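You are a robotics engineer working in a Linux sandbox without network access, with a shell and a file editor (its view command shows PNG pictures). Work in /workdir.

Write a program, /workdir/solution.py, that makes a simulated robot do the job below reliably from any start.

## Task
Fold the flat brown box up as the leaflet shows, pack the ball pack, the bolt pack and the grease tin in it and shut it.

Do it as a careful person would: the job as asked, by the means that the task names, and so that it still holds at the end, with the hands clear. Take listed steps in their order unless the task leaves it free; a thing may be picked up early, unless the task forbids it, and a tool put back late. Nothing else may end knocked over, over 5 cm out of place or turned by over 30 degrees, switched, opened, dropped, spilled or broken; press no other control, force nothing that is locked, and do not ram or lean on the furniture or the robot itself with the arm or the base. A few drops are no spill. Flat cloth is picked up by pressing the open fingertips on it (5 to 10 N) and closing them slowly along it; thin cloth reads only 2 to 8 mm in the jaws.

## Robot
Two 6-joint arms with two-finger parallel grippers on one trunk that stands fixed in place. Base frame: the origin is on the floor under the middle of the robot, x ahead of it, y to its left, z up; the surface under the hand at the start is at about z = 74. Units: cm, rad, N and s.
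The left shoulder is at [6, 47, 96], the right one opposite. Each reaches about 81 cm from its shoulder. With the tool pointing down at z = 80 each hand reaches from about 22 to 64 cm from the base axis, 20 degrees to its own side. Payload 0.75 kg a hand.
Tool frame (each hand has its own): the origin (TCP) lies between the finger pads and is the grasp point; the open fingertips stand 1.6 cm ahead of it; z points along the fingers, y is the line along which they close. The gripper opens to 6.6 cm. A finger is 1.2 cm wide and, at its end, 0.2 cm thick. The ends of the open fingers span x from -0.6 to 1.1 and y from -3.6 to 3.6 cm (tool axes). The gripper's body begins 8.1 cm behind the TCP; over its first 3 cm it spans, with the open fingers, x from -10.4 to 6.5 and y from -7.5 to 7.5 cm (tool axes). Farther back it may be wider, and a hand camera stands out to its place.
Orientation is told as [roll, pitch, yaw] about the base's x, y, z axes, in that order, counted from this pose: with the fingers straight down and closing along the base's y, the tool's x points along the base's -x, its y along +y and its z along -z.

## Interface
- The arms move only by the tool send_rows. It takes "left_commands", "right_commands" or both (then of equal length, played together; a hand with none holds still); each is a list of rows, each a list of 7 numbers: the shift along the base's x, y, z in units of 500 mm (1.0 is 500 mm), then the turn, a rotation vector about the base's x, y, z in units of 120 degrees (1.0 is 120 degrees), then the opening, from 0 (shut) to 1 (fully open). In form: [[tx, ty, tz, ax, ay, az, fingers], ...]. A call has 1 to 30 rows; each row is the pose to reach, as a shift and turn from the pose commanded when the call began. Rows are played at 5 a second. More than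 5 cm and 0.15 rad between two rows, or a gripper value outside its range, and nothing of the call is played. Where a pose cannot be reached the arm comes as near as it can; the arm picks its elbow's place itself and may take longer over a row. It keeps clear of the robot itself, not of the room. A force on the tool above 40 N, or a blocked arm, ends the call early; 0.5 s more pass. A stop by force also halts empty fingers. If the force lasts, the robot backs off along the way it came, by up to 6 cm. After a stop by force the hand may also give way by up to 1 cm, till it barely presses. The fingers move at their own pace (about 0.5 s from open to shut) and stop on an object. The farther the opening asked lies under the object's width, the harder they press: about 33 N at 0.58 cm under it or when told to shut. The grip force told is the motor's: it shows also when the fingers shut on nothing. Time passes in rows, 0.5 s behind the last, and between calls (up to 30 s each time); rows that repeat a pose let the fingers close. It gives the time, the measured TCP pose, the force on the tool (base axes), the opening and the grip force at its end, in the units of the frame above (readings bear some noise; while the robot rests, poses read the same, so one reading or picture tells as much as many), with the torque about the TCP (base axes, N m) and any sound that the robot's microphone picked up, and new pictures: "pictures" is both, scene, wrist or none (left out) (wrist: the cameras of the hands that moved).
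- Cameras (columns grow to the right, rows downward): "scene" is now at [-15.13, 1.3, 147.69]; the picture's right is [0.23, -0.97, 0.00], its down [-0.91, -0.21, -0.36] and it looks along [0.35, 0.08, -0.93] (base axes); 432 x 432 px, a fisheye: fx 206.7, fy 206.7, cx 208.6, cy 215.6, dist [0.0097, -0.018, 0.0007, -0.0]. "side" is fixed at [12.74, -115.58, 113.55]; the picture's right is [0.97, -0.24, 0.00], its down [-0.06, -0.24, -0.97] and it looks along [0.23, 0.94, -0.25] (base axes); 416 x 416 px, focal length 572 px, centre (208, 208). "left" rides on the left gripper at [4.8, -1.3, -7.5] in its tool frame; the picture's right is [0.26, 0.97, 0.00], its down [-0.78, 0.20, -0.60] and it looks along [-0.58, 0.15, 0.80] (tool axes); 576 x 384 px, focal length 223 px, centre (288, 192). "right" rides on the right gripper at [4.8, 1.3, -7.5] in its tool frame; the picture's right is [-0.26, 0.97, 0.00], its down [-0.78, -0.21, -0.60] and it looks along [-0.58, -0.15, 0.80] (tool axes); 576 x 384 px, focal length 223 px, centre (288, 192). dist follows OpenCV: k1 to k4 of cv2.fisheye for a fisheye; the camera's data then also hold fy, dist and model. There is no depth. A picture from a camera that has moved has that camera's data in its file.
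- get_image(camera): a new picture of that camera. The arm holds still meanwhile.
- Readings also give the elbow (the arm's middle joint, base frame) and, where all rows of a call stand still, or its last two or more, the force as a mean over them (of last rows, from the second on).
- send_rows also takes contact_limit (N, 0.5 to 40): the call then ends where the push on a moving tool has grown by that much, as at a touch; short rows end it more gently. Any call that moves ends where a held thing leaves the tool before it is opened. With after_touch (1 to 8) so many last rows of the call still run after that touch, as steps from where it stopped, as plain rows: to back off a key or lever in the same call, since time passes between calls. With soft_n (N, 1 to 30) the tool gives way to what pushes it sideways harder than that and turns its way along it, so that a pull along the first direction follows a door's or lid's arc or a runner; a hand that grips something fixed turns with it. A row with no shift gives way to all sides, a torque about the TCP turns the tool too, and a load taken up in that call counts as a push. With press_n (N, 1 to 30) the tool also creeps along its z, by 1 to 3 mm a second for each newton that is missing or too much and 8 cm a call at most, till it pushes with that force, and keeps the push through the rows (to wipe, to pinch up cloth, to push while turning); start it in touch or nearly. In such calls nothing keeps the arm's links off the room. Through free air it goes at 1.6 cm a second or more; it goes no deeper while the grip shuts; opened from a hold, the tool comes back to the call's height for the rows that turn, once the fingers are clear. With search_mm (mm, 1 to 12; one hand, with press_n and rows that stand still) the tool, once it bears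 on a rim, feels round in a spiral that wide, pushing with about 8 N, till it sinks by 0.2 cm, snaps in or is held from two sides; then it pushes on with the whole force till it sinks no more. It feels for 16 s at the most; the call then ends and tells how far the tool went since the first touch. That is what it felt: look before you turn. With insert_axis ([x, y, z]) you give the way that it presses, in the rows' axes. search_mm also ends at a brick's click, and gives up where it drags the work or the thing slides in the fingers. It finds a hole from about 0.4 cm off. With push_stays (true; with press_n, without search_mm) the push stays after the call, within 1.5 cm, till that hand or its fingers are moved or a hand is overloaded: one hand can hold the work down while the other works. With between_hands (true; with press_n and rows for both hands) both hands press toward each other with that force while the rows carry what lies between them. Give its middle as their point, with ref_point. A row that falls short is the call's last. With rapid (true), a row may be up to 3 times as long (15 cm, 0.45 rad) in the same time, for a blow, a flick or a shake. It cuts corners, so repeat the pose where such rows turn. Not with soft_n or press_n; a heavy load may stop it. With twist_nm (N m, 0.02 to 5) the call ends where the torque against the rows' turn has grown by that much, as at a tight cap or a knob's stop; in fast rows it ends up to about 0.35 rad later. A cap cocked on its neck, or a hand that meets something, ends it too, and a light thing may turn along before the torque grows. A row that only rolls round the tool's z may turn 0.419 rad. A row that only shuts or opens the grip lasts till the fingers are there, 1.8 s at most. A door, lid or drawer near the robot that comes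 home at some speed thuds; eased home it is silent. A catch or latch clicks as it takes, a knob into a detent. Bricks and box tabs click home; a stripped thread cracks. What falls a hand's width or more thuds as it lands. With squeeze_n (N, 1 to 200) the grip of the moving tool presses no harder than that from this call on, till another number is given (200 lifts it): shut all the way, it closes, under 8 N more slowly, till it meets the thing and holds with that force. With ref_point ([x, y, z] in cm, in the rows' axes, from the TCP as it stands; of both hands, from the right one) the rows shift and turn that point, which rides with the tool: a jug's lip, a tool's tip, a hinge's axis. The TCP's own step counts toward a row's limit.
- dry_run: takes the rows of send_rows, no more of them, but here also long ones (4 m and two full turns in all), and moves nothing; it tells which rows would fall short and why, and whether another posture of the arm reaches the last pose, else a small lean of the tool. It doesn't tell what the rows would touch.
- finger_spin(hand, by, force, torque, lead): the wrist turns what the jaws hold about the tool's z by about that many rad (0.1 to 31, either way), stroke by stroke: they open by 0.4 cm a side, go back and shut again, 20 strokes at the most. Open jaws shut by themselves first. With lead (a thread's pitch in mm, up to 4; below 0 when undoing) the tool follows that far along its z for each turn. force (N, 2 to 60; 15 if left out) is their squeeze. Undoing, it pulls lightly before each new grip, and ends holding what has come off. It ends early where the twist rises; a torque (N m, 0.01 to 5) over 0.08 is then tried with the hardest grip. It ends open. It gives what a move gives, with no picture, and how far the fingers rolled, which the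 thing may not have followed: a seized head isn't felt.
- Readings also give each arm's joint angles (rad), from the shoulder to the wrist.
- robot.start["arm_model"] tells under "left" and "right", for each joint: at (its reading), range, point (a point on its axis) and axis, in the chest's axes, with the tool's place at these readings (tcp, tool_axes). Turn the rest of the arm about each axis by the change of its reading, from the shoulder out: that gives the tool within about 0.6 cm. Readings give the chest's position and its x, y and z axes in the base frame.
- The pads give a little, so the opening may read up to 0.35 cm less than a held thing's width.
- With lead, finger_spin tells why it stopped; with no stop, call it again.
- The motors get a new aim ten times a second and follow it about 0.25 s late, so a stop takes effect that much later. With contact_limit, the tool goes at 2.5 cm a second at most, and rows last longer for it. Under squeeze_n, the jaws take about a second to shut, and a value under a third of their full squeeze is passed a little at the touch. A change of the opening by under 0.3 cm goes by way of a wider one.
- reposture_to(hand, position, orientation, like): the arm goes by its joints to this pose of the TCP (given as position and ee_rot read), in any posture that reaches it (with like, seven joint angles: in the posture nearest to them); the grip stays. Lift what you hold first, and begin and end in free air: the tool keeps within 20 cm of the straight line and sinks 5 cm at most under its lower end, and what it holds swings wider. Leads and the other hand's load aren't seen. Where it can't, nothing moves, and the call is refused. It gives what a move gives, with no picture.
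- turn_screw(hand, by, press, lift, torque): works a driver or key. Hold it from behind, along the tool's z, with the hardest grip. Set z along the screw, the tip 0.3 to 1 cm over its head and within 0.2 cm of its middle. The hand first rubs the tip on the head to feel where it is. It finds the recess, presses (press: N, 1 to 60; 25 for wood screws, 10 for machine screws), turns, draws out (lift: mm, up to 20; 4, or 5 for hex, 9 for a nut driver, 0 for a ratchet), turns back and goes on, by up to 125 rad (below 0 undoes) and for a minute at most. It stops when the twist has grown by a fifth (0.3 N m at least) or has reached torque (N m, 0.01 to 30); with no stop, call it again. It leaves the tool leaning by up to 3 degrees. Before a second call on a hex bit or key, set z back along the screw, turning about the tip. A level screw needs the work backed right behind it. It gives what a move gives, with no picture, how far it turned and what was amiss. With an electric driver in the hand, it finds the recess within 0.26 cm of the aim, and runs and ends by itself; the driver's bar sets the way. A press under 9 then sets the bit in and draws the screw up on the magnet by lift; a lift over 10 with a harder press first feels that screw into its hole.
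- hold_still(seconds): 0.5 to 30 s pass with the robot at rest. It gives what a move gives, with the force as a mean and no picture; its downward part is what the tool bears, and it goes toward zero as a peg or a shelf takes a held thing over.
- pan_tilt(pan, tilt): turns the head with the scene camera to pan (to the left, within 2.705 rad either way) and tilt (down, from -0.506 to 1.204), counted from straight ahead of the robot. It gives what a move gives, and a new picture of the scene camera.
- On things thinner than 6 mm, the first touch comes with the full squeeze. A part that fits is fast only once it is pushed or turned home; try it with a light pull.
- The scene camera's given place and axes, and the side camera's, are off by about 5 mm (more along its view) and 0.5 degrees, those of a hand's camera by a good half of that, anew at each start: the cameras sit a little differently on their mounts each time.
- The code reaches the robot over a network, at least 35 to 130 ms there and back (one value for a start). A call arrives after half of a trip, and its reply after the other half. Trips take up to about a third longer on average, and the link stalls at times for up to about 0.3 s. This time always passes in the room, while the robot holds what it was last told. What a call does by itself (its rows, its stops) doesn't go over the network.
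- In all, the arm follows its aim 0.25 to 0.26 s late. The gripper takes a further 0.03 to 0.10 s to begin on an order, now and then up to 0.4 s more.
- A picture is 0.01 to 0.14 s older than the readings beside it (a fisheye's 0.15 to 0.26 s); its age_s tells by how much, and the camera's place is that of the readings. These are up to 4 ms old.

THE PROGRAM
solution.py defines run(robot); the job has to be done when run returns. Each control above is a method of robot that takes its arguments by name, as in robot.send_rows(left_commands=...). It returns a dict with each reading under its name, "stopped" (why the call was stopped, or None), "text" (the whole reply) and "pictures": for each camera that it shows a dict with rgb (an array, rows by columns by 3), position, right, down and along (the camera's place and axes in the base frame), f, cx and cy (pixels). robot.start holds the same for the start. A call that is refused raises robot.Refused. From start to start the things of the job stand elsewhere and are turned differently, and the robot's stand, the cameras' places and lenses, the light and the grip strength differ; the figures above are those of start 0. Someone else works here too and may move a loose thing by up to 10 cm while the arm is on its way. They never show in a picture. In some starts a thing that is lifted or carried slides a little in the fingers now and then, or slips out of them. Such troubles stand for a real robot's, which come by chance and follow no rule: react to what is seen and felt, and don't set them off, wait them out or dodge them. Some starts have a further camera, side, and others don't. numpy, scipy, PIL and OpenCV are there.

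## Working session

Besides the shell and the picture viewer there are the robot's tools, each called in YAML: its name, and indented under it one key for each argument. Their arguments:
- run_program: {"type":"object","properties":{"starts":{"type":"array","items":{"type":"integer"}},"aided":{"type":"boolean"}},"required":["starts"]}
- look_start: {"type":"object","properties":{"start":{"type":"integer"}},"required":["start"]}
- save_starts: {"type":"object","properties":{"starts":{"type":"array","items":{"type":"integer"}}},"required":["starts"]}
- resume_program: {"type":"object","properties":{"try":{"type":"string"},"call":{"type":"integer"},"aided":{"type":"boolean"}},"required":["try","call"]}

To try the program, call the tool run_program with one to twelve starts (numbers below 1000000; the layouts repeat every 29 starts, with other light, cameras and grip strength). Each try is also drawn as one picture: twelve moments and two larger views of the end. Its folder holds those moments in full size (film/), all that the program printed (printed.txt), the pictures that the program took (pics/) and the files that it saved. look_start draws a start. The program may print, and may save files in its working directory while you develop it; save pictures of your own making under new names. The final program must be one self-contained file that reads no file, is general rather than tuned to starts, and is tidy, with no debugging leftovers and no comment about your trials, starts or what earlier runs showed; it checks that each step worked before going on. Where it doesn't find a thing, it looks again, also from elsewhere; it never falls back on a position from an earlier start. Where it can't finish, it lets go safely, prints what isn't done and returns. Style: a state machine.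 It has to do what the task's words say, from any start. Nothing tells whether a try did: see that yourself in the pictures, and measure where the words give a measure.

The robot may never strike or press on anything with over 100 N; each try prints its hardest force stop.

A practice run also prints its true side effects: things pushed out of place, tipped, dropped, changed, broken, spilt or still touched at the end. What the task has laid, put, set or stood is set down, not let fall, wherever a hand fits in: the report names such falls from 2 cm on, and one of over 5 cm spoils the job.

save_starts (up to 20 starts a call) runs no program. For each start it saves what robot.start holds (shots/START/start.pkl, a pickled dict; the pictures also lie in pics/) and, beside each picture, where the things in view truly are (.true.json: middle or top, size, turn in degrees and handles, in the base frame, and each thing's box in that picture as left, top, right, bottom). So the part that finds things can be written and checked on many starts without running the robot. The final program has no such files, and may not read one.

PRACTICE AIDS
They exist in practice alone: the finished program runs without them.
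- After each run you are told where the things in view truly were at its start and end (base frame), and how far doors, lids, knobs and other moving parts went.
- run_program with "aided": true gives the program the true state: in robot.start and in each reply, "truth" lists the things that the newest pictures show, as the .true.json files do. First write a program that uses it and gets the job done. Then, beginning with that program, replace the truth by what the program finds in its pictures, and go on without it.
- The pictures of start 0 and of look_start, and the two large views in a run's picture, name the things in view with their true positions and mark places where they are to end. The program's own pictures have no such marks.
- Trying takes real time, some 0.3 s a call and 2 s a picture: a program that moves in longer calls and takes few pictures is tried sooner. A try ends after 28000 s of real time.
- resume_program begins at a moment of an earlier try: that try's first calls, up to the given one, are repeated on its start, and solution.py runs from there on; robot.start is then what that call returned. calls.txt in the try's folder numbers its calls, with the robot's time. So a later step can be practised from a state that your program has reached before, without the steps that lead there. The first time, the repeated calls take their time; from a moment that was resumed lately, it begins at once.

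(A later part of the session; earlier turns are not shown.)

```bash
cd /workdir; cat src/e_items.py; sed -n 1,260p src/f_job.py
```

```text
# ---------------------------------------------------------------- seeing the table and the things to pack

ITEM_HEIGHT, GRIP_HEIGHT = 2.0, 0.6
WITHIN_REACH = ((20, 65), (-7, 47))  # of the left hand, in x and y


class Item:
    """A thing to pack: its top is a rim of one colour round a white label."""

    def __init__(self, name, tint, size, label, berth):
        self.name, self.tint, self.size, self.label, self.berth = name, tint, vec(*size), vec(*label), vec(*berth, CARD)
        self.round = size[0] == size[1]
        self.centre, self.yaw, self.fell = None, 0.0, False

    def template(self, cell, yaw):
        """Weights that reward colour on the rim and punish it on the label and round the thing."""
        steps = np.arange(-int(5 / cell), int(5 / cell) + 1) * cell
        local = np.stack(np.meshgrid(steps, steps, indexing="ij"), -1) @ turn(Z, yaw)[:2, :2]

        def beyond(size):
            return np.linalg.norm(local, axis=-1) - size[0] / 2 if self.round else (np.abs(local) - size / 2).max(-1)

        label, body = beyond(self.label), beyond(self.size)
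        parts = ((label > 0) & (body < 0), 1), ((label < 0) & (label > -1), -1), ((body > 1.0) & (body < 2.0), -0.9)
        return sum(weight * part / part.sum() for part, weight in parts).astype(np.float32)

    def find(self, camera, near=None, floor=0.0):
        """Searches the table or the box's floor, near a point or all over. Returns whether the thing shows there."""
        bounds, cell, enough = (WITHIN_REACH, 0.15, 0.26) if near is None else (near[:2, None] + (-6, 6), 0.1, 0.2)
        xs, ys = (np.arange(low - 5, high + 5, cell) for low, high in bounds)
        plan = camera.plan_view(xs, ys, TABLE + floor + ITEM_HEIGHT).astype(np.float32)
        logs = np.log(plan + 25)
        table = (plan.max(2) > 70) & (brownness(plan) < 0.3)
        if table.any():
            logs -= np.median(logs[table], 0)
        colour = np.clip(self.tint(*np.moveaxis(logs, 2, 0)), 0, None) * (plan.max(2) > 35)
        evidence = np.tanh(colour / 0.25).astype(np.float32)
        best = enough
        for yaw in [0] if self.round else np.arange(-90, 90, 4):
            template = self.template(cell, yaw)
            _, score, _, (column, row) = cv2.minMaxLoc(cv2.matchTemplate(evidence, template, cv2.TM_CCORR))
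            if score > best:
                best, self.yaw = score, float(yaw)
                self.centre = vec(xs[row + len(template) // 2], ys[column + len(template) // 2], TABLE + floor)
        return best > enough


def things_to_pack():
    return [Item("ball pack", lambda r, g, b: np.minimum(b - g, (b - r) / 2), (5.4, 3.8), (4.65, 3.1), (-3.0, 2.7)),
            Item("bolt pack", lambda r, g, b: g - np.maximum(r, b), (5.6, 3.4), (4.85, 2.75), (3.1, 2.7)),
            Item("grease tin", lambda r, g, b: (r - g - 1.5 * np.abs(g - b)) / 2, (5.4, 5.4), (3.8, 3.8), (0, -3.5))]


class Table:
    """The table's near and left edges, and where it is bare, from a picture of the scene."""

    CELL = 0.4

    def __init__(self, camera):
        self.xs, self.ys = np.arange(14, 70, self.CELL), np.arange(-2, 56, self.CELL)
        plan = cv2.GaussianBlur(camera.plan_view(self.xs, self.ys, TABLE).astype(np.float32), (0, 0), 0.8)
        plan /= np.median(plan[(self.xs > 33) & (self.xs < 58)][:, (self.ys > 18) & (self.ys < 32)])
        along_x, along_y = (np.abs(np.roll(plan, 2, k) - np.roll(plan, -2, k)).max(2) for k in (0, 1))
        self.left = self.first_edge(self.ys, np.percentile(along_y[(self.xs > 33) & (self.xs < 58)], 40, 0), self.ys > 25)
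        stretch = (self.ys > self.left - 24) & (self.ys < self.left - 2)
        self.near = self.first_edge(self.xs[::-1], np.percentile(along_x[:, stretch], 40, 1)[::-1], self.xs[::-1] < 38)
        self.room = cv2.distanceTransform((np.hypot(along_x, along_y) < 0.25).astype(np.uint8), cv2.DIST_L2, 5) * self.CELL

    @staticmethod
    def first_edge(places, steps, allowed):
        for k in np.flatnonzero(allowed[:-4]):
            if steps[k] > 0.07 and steps[k] == steps[k:k + 4].max():
                return places[k]
        raise Trouble("an edge of the table doesn't show")

    def bare_spots(self, radius):
        """Points of the table that have nothing within that radius."""
        x, y = np.meshgrid(self.xs, self.ys, indexing="ij")
        bare = (self.room > radius) & (x > self.near + radius) & (y < self.left - radius)
        return np.c_[x[bare], y[bare], np.full(bare.sum(), TABLE)]


# ---------------------------------------------------------------- the job

TUCK = 4.28  # depth of the wings and the flap
WINGS = ("far wing", "near wing")
ON_FRONT_WALL, ON_FLOOR = (0, 10.5, 25), (0, 2, 15)  # where the left hand presses to slide the card, and its lean
OVER_THINGS, OVER_WALL = 2.8, 7.3  # how high things are carried
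SHUT_PLACE = (37.5, -4, 0)  # where both hands reach round the box to shut it
LID_STANDS = [{"back wall": back, "lid": lid, **dict.fromkeys(WINGS, 88 if lid > 40 else 60)}
              for back, lid in ((40, 3), (45, 17), (60, 22), (85, 25), (90, 50), (90, 62), (90, 75), (90, 90))]
HOLD = 22  # N with which one hand pins the card while the other folds it


def finger(point, rotation, outward, width=OPEN):
    """Where the middle of the tips has to be so that the finger on the outward side has its lowest corner at this point."""
    across = rotation[:, 1] * np.sign(rotation[:, 1] @ outward)
    return point - across * width / 2 + Z * 0.52 * abs(rotation[2, 0])


def other(hand):
    return HANDS[hand == "left"]


class Hinge:
    """A panel, the place on its crease where a hand works, and how that hand is held."""

    def __init__(self, rig, hand, point, out, width, rotation, jaws=OPEN):
        self.rig, self.hand, self.point, self.out, self.width = rig, hand, vec(*point, 0), out, width
        self.rotation, self.jaws = rotation, jaws

    def with_hand(self, rotation, jaws=OPEN):
        return Hinge(self.rig, self.hand, self.point[:2], self.out, self.width, rotation, jaws)

    def at(self, reach, height, inward=0, down=0):
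        """The outer finger, so far out from the crease and so high, pushing inward and down."""
        tip = finger(self.point + reach * self.out + height * Z, self.rotation, self.out, self.jaws)
        return self.rig.at(tip, self.rotation, self.jaws, -inward * self.out - down * Z)

    def arc(self, degrees, radius, squeeze=0, lift=0, drop=0):
        """The outer finger on the panel at that angle, pushing toward the crease and round it."""
        (reach, height), (cos, sin) = polar(radius, degrees), polar(1, degrees)
        return self.at(reach, height - drop, squeeze * cos + lift * sin, squeeze * sin - lift * cos)

    def angle(self):
        """How far round the crease the outer finger has come."""
        offset = self.rig.tip(self.hand) - finger(self.point + CARD / 2 * Z, self.rotation, self.out, self.jaws)
        return np.degrees(np.arctan2(offset[2], offset @ self.out))


class Job:
    def __init__(self, robot):
        self.robot, self.rig = robot, Rig(robot)
        self.box, self.arms = self.rig.box, self.rig.arms
        self.items, self.table, self.carried = things_to_pack(), None, None

    # -------------------------------------------------------- finding things

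    def park(self, *hands):
        self.rig.move({hand: [Goal(vec(36, 34 * self.arms[hand].side - 4, 96), hand_axes(-45 * self.arms[hand].side), OPEN)]
                       for hand in hands}, rest=1, free=True)

    def search(self, turns, stands=({},)):
        """Searches for the box with the head's camera, from one direction after another."""
        self.park(*HANDS)
        for pan, tilt in ((-0.1, 1.0), (-0.4, 0.8), (0.2, 1.2)):
            scene = View("scene", self.robot.pan_tilt(pan=pan, tilt=tilt)["pictures"]["scene"], self.arms)
            if self.box.search(scene, turns, stands):
                self.box.update(scene)
                return scene
        raise Trouble("the box doesn't show")

    def survey(self):
        """Finds the flat box and the table's edges, and learns how the hands' cameras sit."""
        rig, scene, unknown = self.rig, self.search(np.arange(-180, 180, 4)), set(HANDS)
        for n, (left, right) in enumerate((((-2, 17, 16), (0, -16, 16)), ((-3, 11, 8), (5, -12, 8)))):
            rig.move({"left": [rig.at(left, hand_axes(-90 * n, 10 + 15 * n))], "right": [rig.at(right, hand_axes(-90 * n, -15 * n))]},
                     rest=1, free=True)
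            for hand in HANDS:
                view = rig.view(hand)
                if hand in unknown and self.box.find_mount(view):
                    unknown.remove(hand)
                require(self.box.update(view) >= 0, "the box isn't where it was")
        self.table = Table(self.box.camera(scene)[0])

    def find_again(self):
        raised = self.box.angle("back wall") > 20
        self.search(np.arange(-60, 61, 4), LID_STANDS if raised else [{}])
        offsets = {"left": (-2, 17, 20 if raised else 15), "right": (0, -18, 24 if raised else 15)}
        self.rig.move({hand: [Goal(self.box.origin + offsets[hand], hand_axes(0, 20 * arm.side), OPEN)] for hand, arm in self.arms.items()},
                      rest=1, free=True)
        self.rig.look(*HANDS)

    def let_go(self):
        """Puts back what is being carried, and draws both hands out and up."""
        if self.carried and self.arms["left"].width > 2.5:
            with suppress(Trouble):
                self.carry(self.carried, self.carried.centre, self.arms["left"].present().rotation)
        self.carried = None
        for hand, arm in self.arms.items():
            start, width = arm.present(), min(arm.width + 2, OPEN)
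            drawn = start.tip - 3 * start.rotation[:, 2] + Z
            raised = vec(*drawn[:2], max(drawn[2], TABLE + 9))
            clear = vec(drawn[0] - 2, drawn[1] + 4 * arm.side, max(drawn[2], TABLE + 16))
            for path in ([(start.tip, start.width)] * 2 + [(start.tip, width)] * 3, [(drawn, width), (raised, width)], [(clear, width)]):
                with suppress(Trouble):
                    self.rig.move({hand: [Goal(tip, start.rotation, jaws) for tip, jaws in path]}, rest=1, free=len(path) == 1, squeeze_n=200)

    def find_items(self, items):
        """Looks over the table from one place after another till all of them have shown."""
        missing = list(items)
        for x, y, yaw in ((42, 28, -90), (42, 15, -90), (30, 22, 0), (44, 22, 0), (36, 36, -90), (50, 30, -45), (36, 5, -45)):
            self.rig.move({"left": [Goal(vec(x, y, TABLE + 21), hand_axes(yaw, 15 * (y < 10)), 0)]}, rest=1, free=True)
            camera = self.box.camera(self.rig.view("left"))[0]
            missing = [item for item in missing if not item.find(camera)]
            if not missing:
                return
        raise Trouble(f"the {missing[0].name} doesn't show")

    # -------------------------------------------------------- moving the things to pack

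    def grip_for(self, item):
        """The left hand's yaw and lean for a thing, and whether it then grips the long way."""
        options = []
        for yaw in np.arange(-90, 1, 15) if item.round else (item.yaw + 125 + vec(0, 90)) % 180 - 125:
            lengthwise = not item.round and abs((yaw - item.yaw + 45) % 180 - 45) > 45
            for lean in range(0, 40, 5):
                reach = self.arms["left"].reach(item.centre, item_axes(yaw, lean))
                options.append((20 * max(reach - 57.5, 0) + lean + 30 * lengthwise + abs(yaw + 90) / 50, yaw, lean, lengthwise))
        return min(options)[1:]

    def pick(self, item):
        """Grips a thing where it is seen from close above. Returns the hand's lean, and whether it grips the long way."""
        rig, arm = self.rig, self.arms["left"]
        for _ in range(5):
            aimed, (yaw, lean, lengthwise) = item.centre, self.grip_for(item)
            rotation = item_axes(yaw, lean)
            rig.move({"left": [Goal(aimed + height * Z, rotation, OPEN) for height in (9, 4.5)]}, rest=1, free=True)
            if not item.find(self.box.camera(rig.view("left"))[0], aimed):
                self.find_items([item])
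                continue
            twist = 0 if item.round else (item.yaw - yaw + 90 * lengthwise + 90) % 180 - 90
            if np.linalg.norm(item.centre - aimed) > 1 or abs(twist) > 12:
                continue
            rotation = item_axes(yaw + twist, lean)
            rig.move({"left": [Goal(item.centre + height * Z, rotation, OPEN) for height in (2.8, GRIP_HEIGHT)]}, step=1.2, rest=1)
            if arm.true_tip()[0][2] < TABLE + 1.4:
                rig.grip("left", 0)
                if abs(arm.width - item.size[int(not lengthwise)] + 0.15) < 0.5:
                    self.carried = item
                    return lean, lengthwise
                rig.grip("left", OPEN)
            rig.rise("left", 5)
        raise Trouble(f"the {item.name} couldn't be gripped")

    def carry(self, item, place, rotation):
        """Takes what the left hand grips to that place, no higher than need be, and sets it down."""
        rig, arm = self.rig, self.arms["left"]
        start, end, held = arm.present(), Goal(place + GRIP_HEIGHT * Z, rotation, 0), arm.width
        count = int(np.linalg.norm(end.tip - start.tip) / 1.8)
        path = [start.toward(end, part) for part in np.linspace(0, 1, count + 2)]
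        for goal in path:
            beside_box = (np.abs((goal.tip - self.box.origin) @ self.box.axes)[:2] - (SIDE_X, END_Y)).max()
            goal.tip[2] = TABLE + GRIP_HEIGHT + np.clip(OVER_WALL + 5 - beside_box, OVER_THINGS, OVER_WALL)
        item.fell = True
        rig.move({"left": path + [path[-1], Goal(end.tip + OVER_THINGS * Z, rotation, 0)]}, step=2.6, rest=1, free=True, laden=True)
        rig.grip("left", 0)
        require(abs(arm.width - held) < 1, f"the {item.name} slipped")
        rig.move({"left": [Goal(end.tip + above * Z, rotation, 0, -down * Z) for above, down in ((1, 0), (0, 0), (0, 3))]}, step=1, rest=1)
        rig.grip("left", min(held + 1.4, OPEN))
        rig.rise("left", path[-1].tip[2] - end.tip[2] + 2.5)
        item.centre, item.fell, self.carried = place, False, None

    def set_aside(self, item):
        """Moves a thing to the nearest bare spot that is clear of the card and easy to reach."""
        spots = self.table.bare_spots(4.2)
        require(len(spots), "the table has no bare spot")
        lean, lengthwise = self.pick(item)
        gaps = np.min([np.linalg.norm(spots - near.centre, axis=1) for near in self.items if near is not item], 0)
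        faults = np.maximum([INNER_END + 8 - spots[:, 1], 8.5 - gaps, spots[:, 0] - 54], 0).sum(0)
        best = (np.linalg.norm(spots - item.centre, axis=1) + 20 * faults).argmin()
        self.carry(item, spots[best], item_axes(0 if lengthwise else -90, lean))
        item.yaw = 90.0

    def make_room(self):
        for _ in range(4):
            self.find_items(self.items)
            in_way = [item for item in self.items if item.centre[1] < INNER_END + 6.5 and item.centre[0] < self.work_place()[0] + 19]
            if not in_way:
                return
            for item in sorted(in_way, key=lambda item: -item.centre[1]):
                self.set_aside(item)
        raise Trouble("the things to pack are still in the way")

    def lies_within(self, item, x=SIDE_X - 1, y=END_Y - 1):
        return (np.abs((item.centre - self.box.origin) @ self.box.axes) < (x, y, 1)).all()

    def pack(self, item):
        """Puts a thing in its berth. One that fell into the box is taken up and set down anew if the hand fits round it."""
        for _ in range(4):
            self.find_items([item])
            yaw, lean, lengthwise = self.grip_for(item)
            if self.lies_within(item):
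                if not (item.fell and self.lies_within(item, 3.7, 4.5) and abs(yaw + 90) < 25):
                    return
                item.fell = False
            elif lengthwise or lean > 15:
                self.set_aside(item)
                continue
            self.rig.look("left", "scene")
            lean, lengthwise = self.pick(item)
            place = item.centre if lengthwise or lean > 20 else self.box.origin + self.box.axes @ item.berth
            self.carry(item, place, self.box.axes @ item_axes(-90 * (not lengthwise), lean))
            if item.find(self.box.camera(self.rig.view("left"))[0], place, CARD) and self.lies_within(item):
                return
        raise Trouble(f"the {item.name} isn't in the box")

    # -------------------------------------------------------- holding and sliding the card

    def work_place(self, reach=SIDE_X + WALL, y=-5.5):
        """Where the card's near edge, so far from the box's middle, lies either well on the table or well over its edge."""
        return vec(reach + (25.75 if self.table.near > 27.2 else max(25.75, self.table.near + 2.1)), y, TABLE)

    def bearing(self, hand, down, sideways=(0, 0, 0)):
        """The hand stays where it is and pushes so."""
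        goal = self.arms[hand].present()
        return Goal(goal.tip, goal.rotation, goal.width, self.box.axes @ sideways - down * Z)

    def pin(self, spots, force):
        """Pins the card to the table with both open fingertips of each hand; a spot is x, y and the hand's lean."""
        def over(heights, parts):
            return {hand: [self.rig.at((x, y, CARD + 0.52 * abs(np.sin(np.radians(lean))) + height), hand_axes(-90, lean), OPEN, -part * force * Z)
                           for height, part in zip(heights, parts)] for hand, (x, y, lean) in spots.items()}

        self.rig.move(over((8.5, 1.5), (0, 0)), rest=1, free=True)
        self.rig.look(*spots)
        self.rig.move(over((0.7, 0, 0, 0), (0, 0, 0.4, 1)), step=0.8)

    def slide(self, left, place):
        """Slides the card under both hands' fingertips till it lies square at that place; the left hand presses at that spot."""
        rig = self.rig
        for slack in (1.4, 1, 1, 1.4, 2):
            offset, yaw = place - self.box.origin, np.degrees(self.box.x[2])
            if (np.abs([*offset[:2], yaw]) < slack * vec(0.7, 1.3, 3)).all():
                return
            self.pin({"left": left, "right": (0, -20, -10)}, 8)
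            origin, paths = self.box.origin, {}
            for hand, arm in self.arms.items():
                start, turns = arm.present(), [turn(Z, -k / 4 * yaw) for k in range(5)]
                tips = [origin + k / 4 * offset + rotation @ (start.tip - origin) for k, rotation in enumerate(turns)]
                drag = start.push + 2.5 * unit(tips[-1] - tips[0])
                paths[hand] = [Goal(tip, rotation @ start.rotation, OPEN, drag) for tip, rotation in zip(tips, turns)]
            rig.move(paths, step=1.2, rest=1)
            self.box.x[Tracker.PLACE] = *place[:2], 0
            rig.rise(*HANDS, 8)
            rig.look(*HANDS, "scene", moved=True)
        raise Trouble("the box doesn't slide into place")

    # -------------------------------------------------------- folding

    def pry(self, hinge, squeeze, drop):
        """Sets a fingertip on the table beside a panel, presses it against the edge and lifts. Returns how far the tip ends off its arc."""
```

```bash
cd /workdir; sed -n 261,632p src/f_job.py
```

```text
        rig, hand, holder, edge = self.rig, hinge.hand, other(hinge.hand), hinge.width
        rig.move({hand: [hinge.at(edge + 0.8, 3), hinge.at(edge + 0.6, 1.2)]}, step=1.5, rest=1, free=True)
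        rig.look(hand)
        path = [hinge.at(edge + 0.55, 0.3), hinge.at(edge + 0.55, 0, 0, 2), hinge.at(edge + 0.55, 0, 0, 5), hinge.at(edge + 0.5, 0, 4, 4),
                hinge.at(edge, 0, 5, 4), hinge.at(edge, 0, squeeze, 5), hinge.at(edge, 0, squeeze + 1, 3)]
        plain, braced = self.bearing(holder, HOLD), self.bearing(holder, HOLD, 0.5 * squeeze * hinge.out)
        rig.move({hand: path, holder: [plain] * 5 + [braced]}, step=0.6)
        lifts = [hinge.arc(degrees, edge, squeeze, min(degrees / 2, 2 + degrees / 8), drop * min(degrees / 14, 1)) for degrees in range(0, 35, 2)]
        rig.move({hand: lifts})
        arm = self.arms[hand]
        return np.linalg.norm(arm.true_tip()[0] - arm.goal.tip)

    def lift_edge(self, crease, hinge):
        """Pries a flat panel up a little, lets it settle, then gets the fingertip under it and lifts it halfway."""
        rig, hand, edge, holder, ajar = self.rig, hinge.hand, hinge.width, other(hinge.hand), False
        for _ in range(7):
            standing = self.box.angle(crease) > 24
            miss = self.pry(hinge, *((8, 0.6) if ajar or standing else (13, 0)))
            held = standing or miss < 1.15 or miss < 2.7 and self.box.favours({crease: 42}, {crease: 2}, rig.view(hand)) > 0.45
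            if standing or held and ajar:
                onward = [hinge.arc(degrees, edge, squeeze, 4, 0.7) for degrees, squeeze in ((43, 5), (58, 2))]
                rig.move({hand: onward, holder: [self.bearing(holder, HOLD)]}, step=0.6)
                return
            rig.move({hand: [hinge.arc(33, edge, 4, 2), hinge.at(edge + 0.8, 3.5)], holder: [self.bearing(holder, HOLD)]}, step=0.8)
            if ajar := held:
                self.box.expect(crease, 9, 4)
            else:
                rig.move({hand: [hinge.at(edge + 1.5, 9)]}, rest=1, free=True)
                self.gauge(hand, {crease: 48})
        raise Trouble(f"the {crease} can't be pried up")

    def press_over(self, hinge, peak, leave):
        """Pushes a lifted panel on to the peak angle, holds it there to take its set, and eases it back."""
        rig, hand, holder, radius = self.rig, hinge.hand, other(hinge.hand), hinge.width - 1.2
        angles, force, short = np.linspace(75, peak, 6), peak / 22, []
        rig.move({hand: [hinge.arc(degrees, radius, 0, degrees / 22, -CARD) for degrees in angles], holder: [self.bearing(holder, HOLD)]},
                 step=1.2, rest=1)
        while sum(degrees < 2.5 for degrees in short) < 7 and len(short) < 16:
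            short.append(peak - hinge.angle())
            force = np.clip(force + np.clip(0.45 * short[-1], -3, 4), 0, 22)
            rig.move({hand: [hinge.arc(peak, radius, 0, force, -CARD)]}, rest=4)
        rig.move({hand: [hinge.arc(degrees, radius, drop=-CARD) for degrees in angles[-2::-1]] + leave}, step=1.5, rest=1, free=True)

    def gauge(self, hand, folded):
        """Measures in a hand's picture how far some creases have come on their way to these angles."""
        view = self.rig.view(hand)
        best, *others = [{crease: part * degrees for crease, degrees in folded.items()} for part in (0.1, 0.4, 0.7, 1)]
        for stand in others:
            if self.box.favours(stand, best, view) > 0.5:
                best = stand
        for crease, degrees in best.items():
            self.box.expect(crease, degrees, 7)
        self.box.loosen(0.3, 1)
        self.box.update(view)

    def confirm(self, hand, crease, degrees, others=()):
        self.gauge(hand, {crease: degrees, **dict(others)})
        require(self.box.angle(crease) > degrees - 10, f"the {crease} isn't up")

    def raise_side(self, s):
        side = END_NAMES[s] + " side"
        self.slide(ON_FRONT_WALL, self.work_place())
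        hinge = Hinge(self.rig, "right", (s * SIDE_X, -5.5), s * X, WALL, hand_axes(-90, -16 - 4 * s, 7 * s))
        self.rig.move({"right": [self.rig.at((4 * s, -14, 9), hinge.rotation), hinge.at(WALL + 0.8, 8)]})
        self.pin({"left": (-2.5 * s, 0.2, 33)}, HOLD)
        self.lift_edge(side, hinge)
        self.press_over(hinge, 152, [hinge.at(2, 4), hinge.at(4, 9)])
        self.confirm("right", side, 89, {f"{END_NAMES[s]} {end} ear": -20 for end in ("front", "back")})
        self.rig.rise("left", 8)

    def fold_ear(self, hand, s):
        """Pinches an ear from above and turns it well past square about its crease."""
        rig, end = self.rig, self.arms[hand].side
        side, ear = END_NAMES[s] + " side", END_NAMES[s] + (" front ear" if end > 0 else " back ear")

        def on_ear(wall, fold, width, height=3.4):
            tilt, swing = turn(Y, s * (90 - wall)), turn(Z, s * end * fold)
            return rig.at(vec(s * SIDE_X, end * SIDE_Y, CARD / 2) + tilt @ swing @ vec(0, end * 3.6, height),
                          tilt @ swing @ hand_axes(-90 * s * end), width)

        if self.box.angle(ear) > 75:
            return
        rig.move({hand: [on_ear(self.box.angle(side), -8, 5.5, height) for height in (9, 6.5)]}, rest=1, free=True)
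        rig.look(hand)
        wall, fold = self.box.angle(side), max(self.box.angle(ear), -8)
        rig.move({hand: [on_ear(wall, fold, 5.5)]}, step=1.2, rest=1, free=True)
        rig.grip(hand, 0)
        require(self.arms[hand].width > 0.1, f"the {ear} wasn't caught")
        rig.move({hand: [on_ear(wall + part * (87 - wall), fold + part * (145 - fold), 0) for part in np.linspace(0.1, 1, 10)]}, rest=1)
        self.box.expect(ear, 40, 20)
        rig.wait(7)
        require(self.arms[hand].width > 0.1, f"the {ear} slipped")
        rig.move({hand: [on_ear(87 + part * (wall - 87), 145 - 60 * part, 0) for part in np.linspace(0.2, 1, 5)]})
        rig.grip(hand, 2.5)
        rig.move({hand: [on_ear(wall, 85, 2.5, 9)]}, rest=1, free=True)
        self.box.expect(ear, 84, 5)

    def fold_back_ears(self):
        self.pin({"left": (0, 16, 25)}, 12)
        for s in (-1, 1):
            self.fold_ear("right", s)
        self.rig.rise("left", 8)
        self.rig.move({"right": [self.rig.at((0, -20, 10), hand_axes(-90, -10))]})

    def fold_front_ears(self):
        self.slide(ON_FRONT_WALL, vec(37.5, 1, TABLE))
        self.pin({"right": (0, -16, -10)}, 12)
        for s in (1, -1):
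            self.fold_ear("left", s)
        self.rig.look("left")
        self.rig.rise("right", 9)

    def raise_front(self):
        """Pries up the inner wall, which opens a way under the front wall, and stands that against the ears."""
        rig = self.rig
        inner = Hinge(rig, "left", (0, 13.8), Y, INNER_END - 13.8, hand_axes(0, 10))
        front = Hinge(rig, "left", (0, END_Y), Y, WALL, hand_axes(0, 25))
        rig.move({"left": [rig.at((0, 14, 10), inner.rotation), inner.at(inner.width + 0.8, 8)]})
        self.pin({"right": (0, -3.3, -15)}, HOLD)
        self.lift_edge("wall top", inner)
        path = [front.at(7, 2), front.at(5.3, 0.6, 2), front.arc(14, 4.5, 1, 3, 0.3)] + [front.arc(degrees, 4.3, 0, 4) for degrees in (30, 45, 60, 75, 86)]
        rig.move({"left": path}, step=1, rest=1)
        rig.wait(8)
        rig.move({"left": [front.arc(65, 4.3), front.at(5.5, 3.5), front.at(5.5, 11)]}, step=1.5, rest=1, free=True)
        self.confirm("left", "front wall", 50, {"wall top": 6, "inner wall": 15})

    def roll_over(self):
        """One finger turns the inner wall over the ears while the other backs the front wall."""
        rig, box = self.rig, self.box

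        def upper(front, over):
            return box.point("inner wall", vec(0, 17.3, -CARD / 2), {"front wall": front, "wall top": over / 2, "inner wall": over / 2})

        def lower(front, height):
            return box.point("front wall", vec(0, END_Y + height, -CARD / 2), {"front wall": front})

        def leaning(tip):
            rotation = hand_axes(0, 55)
            return rig.at(tip + 2.5 * rotation[:, 1], rotation, 5)

        def backing(front, gap=0):
            rotation = hand_axes(0, 55)
            return rig.at(lower(front, 3.4) + gap * Y - OPEN / 2 * rotation[:, 1], rotation)

        def spanning(front, over, height):
            high, low = upper(front, over), lower(front, height)
            lean = np.degrees(np.arctan2(high[2] - low[2], low[1] - high[1]))
            return rig.at((high + low) / 2, hand_axes(0, lean), np.linalg.norm(high - low), -3 * polar(1, over)[1] * Z)

        if not self.arms["right"].goal.push.any():
            self.pin({"right": (0, -3.3, -15)}, HOLD)
        if box.angle("wall top") + box.angle("inner wall") < 60:
            path = [leaning(upper(51, 24) + 2 * Y), leaning(upper(62, 30)), leaning(upper(76, 40)), spanning(86, 58, 3.9)]
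        else:
            path = [backing(45, 2.5), backing(50), backing(65), backing(80)]
        rig.move({"left": [Goal(path[0].tip + 2 * Y + 5 * Z, path[0].rotation, path[0].width), path[0]]}, step=2, rest=1, free=True)
        rig.move({"left": path[1:]}, step=1, rest=1)
        for crease in ("front wall", "wall top", "inner wall"):
            box.expect(crease, 58, 10)
        rig.move({"left": [spanning(86, 75, 3.6), spanning(86, 90, 3.3), spanning(86, 112, 2.9)]}, step=0.6, rest=1)
        rig.move({"right": [self.bearing("right", 0), rig.at((0, -3.3, 7.5), hand_axes(-90, -15)), rig.at((0, -14, 10), hand_axes(-90, -15))]}, free=True)
        rig.move({"left": [spanning(87, 135, 2.5)]}, step=0.6, rest=1)

    def lock_tabs(self):
        """Pinches the inner wall upright, wipes it down so that its tabs enter their slots, and presses them home from above."""
        rig, arm = self.rig, self.arms["left"]

        def astride(inner, outer, height, width=None, down=0):
            return rig.at((0, (inner + outer) / 2, height), hand_axes(0), outer - inner if width is None else width, -down * Z)

        def on_top(height, down=0):
            return rig.at((0, 7.75, height), hand_axes(-90), 0, -down * Z)

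        rig.move({"left": [astride(5.0, 8.45, height) for height in (2.3, 1.6, 1.0)]}, step=0.8, rest=1)
        for _ in range(6):
            rig.move({"left": [astride(8.35 - part * arm.width, 8.35, 1.0) for part in (0.75, 0.55)] + [astride(7.3, 8.3, 1.0, 0)]}, rest=3)
            if arm.width < 1.1:
                break
            rig.move({"left": [astride(7.6 - arm.width, 8.45, height) for height in (1.0, 1.0, 0.7)]}, rest=2)
        require(arm.width < 1.1, "the inner wall doesn't go upright")
        rig.move({"left": [astride(7.3, 8.3, 1.1 - down / 30, 0, down) for down in (0, 0, 0, 4, 8, 12, 16, 16, 16, 16, 8, 0)]}, squeeze_n=7)
        rig.move({"left": [astride(7.0, 8.6, 1.0), astride(5.5, 10.5, 1.0)]}, rest=1, squeeze_n=200)
        rig.move({"left": [astride(5.5, 10.5, 8), on_top(8.5), on_top(6.5)]}, rest=1, free=True)
        rig.move({"left": [on_top(5.6, down) for down in (0, 5, 10, 15, 20, 20, 20, 10, 0)]}, step=0.5)
        rig.rise("left", 5)
        require(rig.clicks, "the tabs didn't click home")
        for crease in ("front wall", "wall top", "inner wall", "far side", "near side", "far front ear", "near front ear"):
            self.box.expect(crease, 89.5, 1)
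        rig.look("left", "scene", moved=True)

    def fold_wing(self, s):
        wing = END_NAMES[s] + " wing"
        self.slide(ON_FLOOR, self.work_place(LID_X + TUCK, 11))
        hinge = Hinge(self.rig, "right", (s * LID_X, -25), s * X, TUCK, hand_axes(-90, -16 - 4 * s, 7 * s))
        pressing = hinge.with_hand(hand_axes(-90, -36, 7 * s))
        self.rig.move({"right": [self.rig.at((4 * s, -33, 9), hinge.rotation), hinge.at(TUCK + 0.8, 8)]})
        self.pin({"left": (-1.3 * s, -18.6, 28)}, HOLD)
        self.lift_edge(wing, hinge)
        self.press_over(pressing, 115, [pressing.at(4, 3), hinge.at(6, 9)])
        self.confirm("right", wing, 68)
        self.rig.rise("left", 8)

    def fold_flap(self):
        hinge = Hinge(self.rig, "right", (3.5, FLAP_Y), -Y, TUCK, hand_axes(0, -17))
        pressing = hinge.with_hand(hand_axes(0, -35), 3)
        self.rig.move({"right": [hinge.at(TUCK + 5, 9)]})
        self.pin({"left": (-0.8, -20, 36)}, HOLD)
        self.lift_edge("flap", hinge)
        self.press_over(pressing, 142, [pressing.at(2, 3), hinge.at(8, 9)])
        self.confirm("right", "flap", 85)
        self.rig.rise("left", 10)

    def raise_lid(self):
        """Lifts the lid by its flap till a finger fits under it, then pushes it up till the back wall stands against its ears."""
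        rig, box = self.rig, self.box
        self.slide(ON_FLOOR, vec(37.5, 5, TABLE))
        hinge = Hinge(rig, "right", (0, -END_Y), -Y, -FLAP_Y - END_Y + CARD / 2, hand_axes(0, -35))

        def on_flap(back, width, above=0, pull=0):
            lid = box.angle("lid") * (1 - pull / 7)
            return rig.at(box.point("flap", vec(0, FLAP_Y - 2.2, 0), {"back wall": back, "lid": lid}) + above * Z,
                          hand_axes(0, box.angle("flap") - 90 + 0.8 * back + lid), width, vec(0, *polar(pull, 180 - back)))

        def under_lid(degrees):
            return hinge.at(*np.subtract(polar(hinge.width, degrees), polar(2, max(degrees, 55))), 1.5 * polar(1, degrees)[1])

        holding = [rig.at((0, 2, CARD + height), hand_axes(0, 12), 0, -down * Z) for height, down in ((9, 0), (1.5, 0), (0, 0), (0, 14))]
        rig.move({"left": holding[:2], "right": [on_flap(box.angle("back wall"), 4, above) for above in (9, 4)]}, rest=1, free=True)
        rig.look("right")
        start = box.angle("back wall")
        rig.move({"left": holding[2:], "right": [on_flap(start, 4)]}, step=1, rest=1)
        rig.grip("right", 0)
        require(self.arms["right"].width > 0.1, "the flap wasn't caught")
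        rig.move({"right": [on_flap(back, 0, 0, min(2 * k, 7)) for k, back in enumerate(np.linspace(start, 34, 10))]}, step=1, rest=15)
        box.expect("lid", box.angle("lid") / 2, 3)
        rig.move({"right": [on_flap(back, 0, 0, pull) for back, pull in ((29, 5), (24, 3), (20, 1), (16, 0), (12, 0))]}, step=1)
        rig.grip("right", 4)
        rig.move({"right": [on_flap(12, 4, 5), hinge.at(hinge.width + 3, 12), hinge.at(hinge.width + 1.5, 0.8)]}, rest=1, free=True)
        rig.move({"right": [under_lid(degrees) for degrees in range(7, 50, 6)]}, step=1.5, rest=1)
        rig.move({"right": [under_lid(degrees) for degrees in range(54, 97, 6)]}, step=1.5, rest=1)
        rig.wait(6)
        rig.move({"right": [under_lid(degrees) for degrees in range(90, 49, -10)] + [hinge.at(17, 15), hinge.at(22, 18)]}, step=2, rest=1, free=True)
        self.confirm("right", "back wall", 39, {"lid": 2})
        rig.rise("left", 10)

    # -------------------------------------------------------- shutting

    def on_lid(self, back, lid, along, lean, across=0, away=0, down=0):
        """The right hand's open fingertips on the outside of the lid, so far along it."""
        point = self.box.point("lid", vec(across, LID_Y - along, -CARD - away), {"back wall": back, "lid": lid})
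        return self.rig.at(point, hand_axes(-90, lean), OPEN, -down * Z)

    def bracing(self, gap=0.0, height=2.5):
        """The left hand's open fingertips before the front wall."""
        return self.rig.at((0, END_Y + 0.6 + gap, height), hand_axes(-90, 35))

    def see_lid(self, back, lid, **others):
        for crease, (degrees, spread) in {"back wall": back, "lid": lid, **others}.items():
            self.box.expect(crease, degrees, spread)
        self.rig.look(*HANDS, moved=True)
        return self.box.angle("back wall"), self.box.angle("lid")

    def place_box(self):
        """Takes the open box by its front wall to where it is shut."""
        rig = self.rig

        def astride(height, width):
            return rig.at((0, 7.8, height), hand_axes(0, 3, -lean), width)

        for lean in (0, 12, 24, 36):
            if self.arms["left"].reach(astride(3.3, 4).tip, astride(3.3, 4).rotation) < 58:
                break
        rig.move({"left": [astride(12, 4), astride(7.5, 4)]}, rest=1, free=True)
        rig.look("left")
        rig.move({"left": [astride(3.3, 4)]}, step=1.2, rest=1)
        rig.grip("left", 0)
        require(self.arms["left"].width > 0.5, "the front wall wasn't caught")
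        self.box.x[Tracker.PLACE] = SHUT_PLACE
        rig.move({"left": [astride(3.3, 0)]}, step=1.5, rest=1)
        rig.grip("left", 4)
        rig.move({"left": [astride(8.5, 4)]}, step=2)

    def tip_lid(self):
        """Pushes the lid forward till it leans over the box, while the left hand keeps the box from sliding."""
        rig, box = self.rig, self.box
        if box.angle("back wall") < 70:
            self.place_box()
        rig.move({"left": [self.bracing(3, 9), self.bracing(2)]}, rest=1, free=True)
        back, lid = self.see_lid((box.angle("back wall"), 4), (box.angle("lid"), 4))
        stages = [stage for stage in ((40, 2, 13.3), (55, 7, 13.3), (70, 11, 13), (80, 13, 12), (88, 16, 11), (90, 31, 10))
                  if stage[0] + stage[1] > back + lid] or [(back, lid, 10)]
        rig.move({"left": [self.bracing()],
                  "right": [self.on_lid(back, lid, stages[0][2] + beyond, lean, 7.5, away) for beyond, lean, away in ((9.5, -50, 1), (6, -58, 4), (0, -58, 3))]},
                 rest=1, free=True)
        rig.move({"right": [self.on_lid(*stage, -58, 7.5) for stage in stages]}, step=1.5, rest=10, free=True)
        box.expect("back wall", 90, 2)
        box.expect("lid", stages[-1][1] - 2, 3)

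    def wings_inside(self, *views):
        return all(self.box.favours({wing: 88}, {wing: 45}, *views) > 0.35 for wing in WINGS)

    def tuck_wings(self):
        """Both hands pinch the wings in and take the lid down by them till they are inside the side walls."""
        rig, box = self.rig, self.box

        def on_wing(s, lid, fold, depth):
            wing = END_NAMES[s] + " wing"
            return box.point(wing, vec(s * (LID_X + depth), LID_Y - 10, -CARD / 2), {"lid": lid, wing: fold})

        def spanning(lid, fold, push=0):
            drop = polar(3.1, fold)[1] + 0.35 + min(push, 4) / 7
            tilt = turn(vec(0, *polar(1, 90 - lid)), np.degrees(np.arcsin(drop / OPEN)))
            return rig.at(on_wing(1, lid, fold, 3.1) - OPEN / 2 * tilt @ X, tilt @ hand_axes(-90, -60), OPEN, -push * X)

        def poking(lid, fold, push=0, away=0):
            return rig.at(on_wing(-1, lid, fold, 3.4) + vec(-0.43 - 0.6 * away, 0, away), hand_axes(0, 10, -34), 0, push * X)

        def pinch(*stages):
            """Returns how much farther apart the hands end than they should."""
            rig.move({"right": [spanning(*stage) for stage in stages], "left": [poking(*stage) for stage in stages]}, step=0.5, rest=1)
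            return sum(-arm.side * (arm.true_tip()[0] - arm.goal.tip) @ box.axes[:, 0] for arm in self.arms.values())

        around = [self.bracing(3, 9), rig.at((-12, 14, 16), hand_axes(-45, 8, -3), 0)]
        rig.move({"left": around + [poking(box.angle("lid"), 40, 0, away) for away in (4, 1.5)]}, rest=1, free=True)
        start = self.see_lid((90, 2), (box.angle("lid"), 4))[1]
        lid = min(start, 30)
        require(pinch((start, 40), (start, 56), (start, 70, 2), (lid, 85, 3), (lid, 108, 4)) < 0.45, "the wings don't fold in")
        gap = pinch(*[(lid, 108, 4) for lid in (34, 40, 50, 60)])
        rig.move({"right": [spanning(59, 85), self.on_lid(90, 56, 9.5, -52, 7.5, 0.5)],
                  "left": [poking(59, 85), poking(56, 60, 0, 2)]}, step=1, rest=1, free=True)
        self.see_lid((89, 2), (54, 5), **dict.fromkeys(WINGS, (88, 2)))
        views = [rig.view("right")]
        rig.move({"left": [poking(56, 60, 0, 6)] + around[::-1] + [self.bracing(2), self.bracing()]}, rest=1, free=True)
        require(gap < 1.1 and self.wings_inside(*views, rig.view("left"), rig.view("scene")), "the wings aren't inside the side walls")

    def tuck_flap(self):
        """Takes the lid down to the front wall, and on while the left hand holds its flap in."""
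        rig, box = self.rig, self.box

        def on_flap(lid, fold, depth, push=0, away=0):
            point = box.point("flap", vec(0, FLAP_Y - depth, -CARD / 2), {"back wall": 90, "lid": lid, "flap": fold})
            return rig.at(point + vec(0, 0.35 + away, 0.3 * away), hand_axes(-90, 50), OPEN, -push * Y)

        start = box.angle("lid")
        require(start > 42, "the lid has sprung back", back_to="tip the lid over")
        rig.move({"right": [self.on_lid(90, start, 10, -45, 5, 1), self.on_lid(90, start, 11.5, -38, 0, 1)]}, step=2, rest=1, free=True)
        rig.move({"right": [self.on_lid(90, lid, 11.5, -35, down=down) for lid, down in ((start, 0), (max(start, 60), 2), (67, 3))]}, step=0.8, rest=1)
        rig.move({"left": [self.bracing(2.5, 4), on_flap(66, 80, 3, 0, 2.5), on_flap(66, 80, 3, 0, 1)]}, step=2.5, rest=1, free=True)
        lid = self.see_lid((90, 1), (66, 3))[1]
        rig.move({"left": [on_flap(lid, 85, 3), on_flap(lid, 106, 3, 2)]}, step=0.5, rest=1)
        stages = ((73, 2.8), (80, 1.9))
        rig.move({"left": [on_flap(lid, 106, depth, 2) for lid, depth in stages],
                  "right": [self.on_lid(90, lid, 11.5, -35, down=4) for lid, _ in stages]}, step=0.5, rest=2)
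        require(rig.tip("right")[2] < WALL + 3.2, "the flap doesn't go inside the front wall")
        box.expect("lid", 82, 3)
        rig.move({"left": [on_flap(80, 90, 1.5, 0, 3), self.bracing(2.5), self.bracing(0.1)]}, step=1.5, rest=1, free=True)

    def press_shut(self):
        rig = self.rig
        rig.move({"right": [self.on_lid(90, lid, 11.5, -30, down=down) for lid, down in ((85, 4), (90, 5), (91, 6))]}, step=0.6, rest=1)
        rig.wait(10)
        rig.move({"right": [self.on_lid(90, 90, 11.5, -30, away=away) for away in (0, 1.5, 9)],
                  "left": [self.bracing(0.1), self.bracing(2), self.bracing(4, 11)]}, rest=1, free=True)
        self.see_lid((89, 3), (89, 4), flap=(88, 2))

    def check_shut(self):
        self.park(*HANDS)
        self.rig.wait(5)
        scene = self.rig.view("scene")
        self.box.loosen(0.3, 1)
        self.box.update(scene)
        require(self.box.favours({"lid": 91}, {"lid": 74}, scene) > 0.55, "the lid doesn't stay shut")
```

```bash
cd /workdir; cat src/g_run.py; cat dev/full.py; cat dev/mk.py; cat dev/ov.py; ls runs/052_start16 runs/052_start16/pics | head -40
```

```text
# ---------------------------------------------------------------- the state machine

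TRIES = 4


def states_of(job):
    """The states in their order, each with its action and the state to go back to when it fails."""
    actions = {
        "find the box": job.survey,
        "clear the way": job.make_room,
        "fold up the far side": partial(job.raise_side, 1),
        "fold up the near side": partial(job.raise_side, -1),
        "fold in the back ears": job.fold_back_ears,
        "clear the way again": job.make_room,
        "fold in the front ears": job.fold_front_ears,
        "fold up the front wall": job.raise_front,
        "roll the front wall over the ears": job.roll_over,
        "lock its tabs": job.lock_tabs,
        "fold the far wing": partial(job.fold_wing, 1),
        "fold the near wing": partial(job.fold_wing, -1),
        "fold the flap": job.fold_flap,
        "raise the lid": job.raise_lid,
        **{f"pack the {item.name}": partial(job.pack, item) for item in job.items},
        "tip the lid over": job.tip_lid,
        "tuck in the wings": job.tuck_wings,
        "tuck in the flap": job.tuck_flap,
        "press the lid shut": job.press_shut,
        "take the hands away and see that it stays shut": job.check_shut,
    }
    back_to = {"lock its tabs": "roll the front wall over the ears", "tuck in the wings": "tip the lid over",
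               **dict.fromkeys(list(actions)[-2:], "tuck in the flap")}
    return {state: (action, back_to.get(state, state)) for state, action in actions.items()}


def run(robot):
    job = Job(robot)
    states, failures = states_of(job), Counter()
    order = [*states, "done"]
    state, lost = order[0], False
    while state != "done":
        action, fallback = states[state]
        try:
            if lost and state != order[0]:
                job.find_again()
            action()
            state, lost = order[order.index(state) + 1], False
        except (Trouble, robot.Refused) as trouble:
            print(f"Trouble in '{state}': {trouble}")
            failures[state] += 1
            with suppress(robot.Refused):
                job.let_go()
            if failures[state] == TRIES:
                print("Not done:", ", ".join(order[order.index(state):-1]))
                return
            state, lost = getattr(trouble, "back_to", None) or fallback, True
    print("The box is folded, packed and shut.")
pass
import sys,glob,pickle,base64
# mk.py exp.py [run call]   builds the dev solution.py ;  mk.py final  builds the real one
src=''.join(open(f).read() for f in sorted(glob.glob('/workdir/src/*.py')))
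if sys.argv[1]=='final':
    open('/workdir/solution.py','w').write(src); sys.exit()
blob=None
if len(sys.argv)>2:
    d=glob.glob(f'/workdir/runs/{sys.argv[2]}*')[0]; f=open(d+'/states.pkl','rb'); have=[]
    try:
        while True:
            s=pickle.load(f); have.append(s['n'])
            if s['n']==int(sys.argv[3]): blob=base64.b64encode(pickle.dumps(s)).decode()
    except EOFError: pass
    assert blob, have
    print('resume',d.replace('/workdir/',''),sys.argv[3])
out=src+'\n'+open('/workdir/dev/harness.py').read()+f'\nSAVED={blob!r}\n'+open(sys.argv[1]).read()
compile(out,'solution.py','exec')
open('/workdir/solution.py','w').write(out)
# ov.py RUN cols width name[:l,t,r,b][@call] ...  pictures with the model drawn in -> v/o.png
import sys,glob,pickle,json
from PIL import Image,ImageDraw
exec(''.join(open(f).read() for f in sorted(glob.glob('/workdir/src/[a-e]*.py'))))
def states(d):
    out={}; f=open(d+'/states.pkl','rb')
    try:
        while True: s=pickle.load(f); out[s['n']]=s
    except EOFError: return out
S0=pickle.load(open('/workdir/shots/10/start.pkl','rb'))
def rebuild(s):
    arms={h:Arm(h,S0) for h in HANDS}
    for h,dd in s['arms'].items(): arms[h].__dict__.update(pickle.loads(pickle.dumps({k:v for k,v in dd.items() if k not in('goal','command')})))
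    tr=Tracker(arms); tr.__dict__.update(pickle.loads(pickle.dumps(s['box']))); return arms,tr
def picture(p):
    j=json.load(open(p[:-4]+'.json')); j['rgb']=np.array(Image.open(p).convert('RGB')); return j
def rundir(r): return glob.glob(f'/workdir/runs/{r}*')[0]
def pics(d):
    """call number -> picture files"""
    return sorted(glob.glob(d+'/pics/*.png'))
if __name__=='__main__':
    d=rundir(sys.argv[1]); cols=int(sys.argv[2]); w=int(sys.argv[3]); ST=states(d); ims=[]
    for a in sys.argv[4:]:
        a,*at=a.split('@'); n,*c=a.split(':'); p=sorted(glob.glob(f'{d}/pics/{n}*.png'))[0]; pic=picture(p); cam=p[:-4].split('_')[-1]
        crop=tuple(map(int,c[0].split(','))) if c else (0,0,*pic['rgb'].shape[1::-1]); k=w/(crop[2]-crop[0])
        im=Image.fromarray((255*(pic['rgb']/255.)**0.75).astype(np.uint8)).crop(crop).resize((w,int(k*(crop[3]-crop[1]))),Image.LANCZOS); D=ImageDraw.Draw(im)
        if at:
            arms,tr=rebuild(ST[int(at[0])]); v=View(cam,pic,arms); C=tr.camera(v)[0]
            _,_,px,_,oc=tr.edges(v,C,tr.poses())
            for q,o in zip((px+0.5-crop[:2])*k,oc): D.ellipse([q[0]-1,q[1]-1,q[0]+1,q[1]+1],fill=(0,255,255) if o else (0,255,0))
            for h,arm in arms.items():
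                t,R=arm.true_tip()
                for s in(-1,1):
                    q=(C.project(np.array([t+R@vec(x,s*arm.width/2,0) for x in(-.5,.5)]))+0.5-crop[:2])*k; D.line(q.ravel().tolist(),fill=(255,0,0))
        if cam in HANDS: im=im.rotate(180)
        ImageDraw.Draw(im).text((3,3),p.split('/')[-1][:-4],fill=(255,255,0)); ims.append(im)
    rows=[ims[i:i+cols] for i in range(0,len(ims),cols)]
    W=Image.new('RGB',(cols*w,sum(max(i.size[1] for i in r) for r in rows))); y=0
    for r in rows:
        for k,i in enumerate(r): W.paste(i,(k*w,y))
        y+=max(i.size[1] for i in r)
    W.save('/workdir/v/o.png')
runs/052_start16:
calls.txt
film
film.png
log.txt
pics
printed.txt
solution.py
states.pkl

runs/052_start16/pics:
000_left.json
000_left.png
000_right.json
000_right.png
000_scene.json
000_scene.png
000_side.json
000_side.png
002_scene.json
002_scene.png
004_left.json
004_left.png
005_right.json
005_right.png
008_left.json
008_left.png
009_right.json
009_right.png
010_scene.json
010_scene.png
012_left.json
012_left.png
015_left.json
015_left.png
017_left.json
017_left.png
029_left.json
029_left.png
048_scene.json
```

```bash
cd /workdir; sed -n 1,60p runs/052_start16/calls.txt | cut -c1-220; ls runs/052_start16/pics | grep png | head -20; grep -n -i "stop\|47 N" runs/052_start16/printed.txt | head; cat dev/pic.py; cat dev/lg.sh
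```

```text
1 2.7 s send_rows
2 4.1 s pan_tilt
3 7.7 s send_rows
4 7.8 s get_image
5 8.2 s get_image
6 12.2 s send_rows
7 12.4 s get_image
8 12.8 s get_image
9 13.0 s get_image
10 16.1 s send_rows
11 16.2 s get_image
12 18.9 s send_rows
13 19.0 s get_image
14 21.9 s send_rows
15 22.0 s get_image
16 23.7 s send_rows
17 25.1 s send_rows
18 27.7 s send_rows
19 28.9 s send_rows
20 30.5 s send_rows
21 31.9 s send_rows
22 33.6 s send_rows
23 38.5 s send_rows
24 38.6 s get_image
25 40.3 s send_rows
26 41.7 s send_rows
27 48.3 s send_rows
28 49.5 s send_rows
29 51.1 s send_rows
30 53.3 s send_rows
31 54.5 s send_rows
32 56.5 s send_rows
33 57.9 s send_rows
34 59.6 s send_rows
35 61.4 s send_rows
36 62.8 s send_rows
37 64.0 s send_rows
38 69.6 s send_rows
39 70.7 s pan_tilt
40 73.9 s send_rows
41 74.0 s get_image
42 74.1 s get_image
43 78.2 s send_rows
44 78.2 s get_image
45 80.8 s send_rows
46 80.9 s get_image
47 85.1 s send_rows
48 85.2 s get_image
49 87.0 s send_rows
50 88.4 s send_rows
51 93.3 s send_rows
52 94.5 s send_rows
53 96.1 s send_rows
54 97.5 s send_rows
55 99.1 s send_rows
56 101.2 s send_rows
57 101.3 s get_image
58 102.1 s get_image
59 106.9 s send_rows
60 107.0 s get_image
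000_left.png
000_right.png
000_scene.png
000_side.png
002_scene.png
004_left.png
005_right.png
008_left.png
009_right.png
010_scene.png
012_left.png
015_left.png
017_left.png
029_left.png
048_scene.png
050_left.png
051_right.png
054_left.png
056_left.png
059_left.png
1:Trouble in 'clear the way': stopped in row 5 (left hand): the force on the tool passed its limit at 47 N (the readings are from after the stop); the commanded pose is now the measured one
# pic.py RUN call... -> picture number prefix of the picture(s) taken at that call (runs without FILM)
import sys,glob
def mapping(d):
    calls=[l.split() for l in open(d+'/calls.txt')]
    shots=[int(c[0]) for c in calls if c[-1] in('get_image','pan_tilt')]
    names=[p.split('/')[-1][:-4] for p in sorted(glob.glob(d+'/pics/*.png')) if not p.split('/')[-1].startswith('000')]
    return dict(zip(shots,names)) if len(shots)==len(names) else print('mismatch',len(shots),len(names))
if __name__=='__main__':
    m=mapping(glob.glob(f'/workdir/runs/{sys.argv[1]}*')[0]); print(*[m[int(c)] for c in sys.argv[2:]])
#!/bin/bash
# lg.sh RUN [from-line]
cat /workdir/runs/$1*/log.txt | sed "s/.*stops so far.*/@@/" | sed -z 's/\n      est/  est/g' | sed -E 's/ T\[([^]]*) 74\.[12]\]/ T[\1]/; s/ w6\.(5[5-9]|6[0-9])//g' | tail -n +${2:-1} | grep -v "^@@" | cut -c1-400
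```

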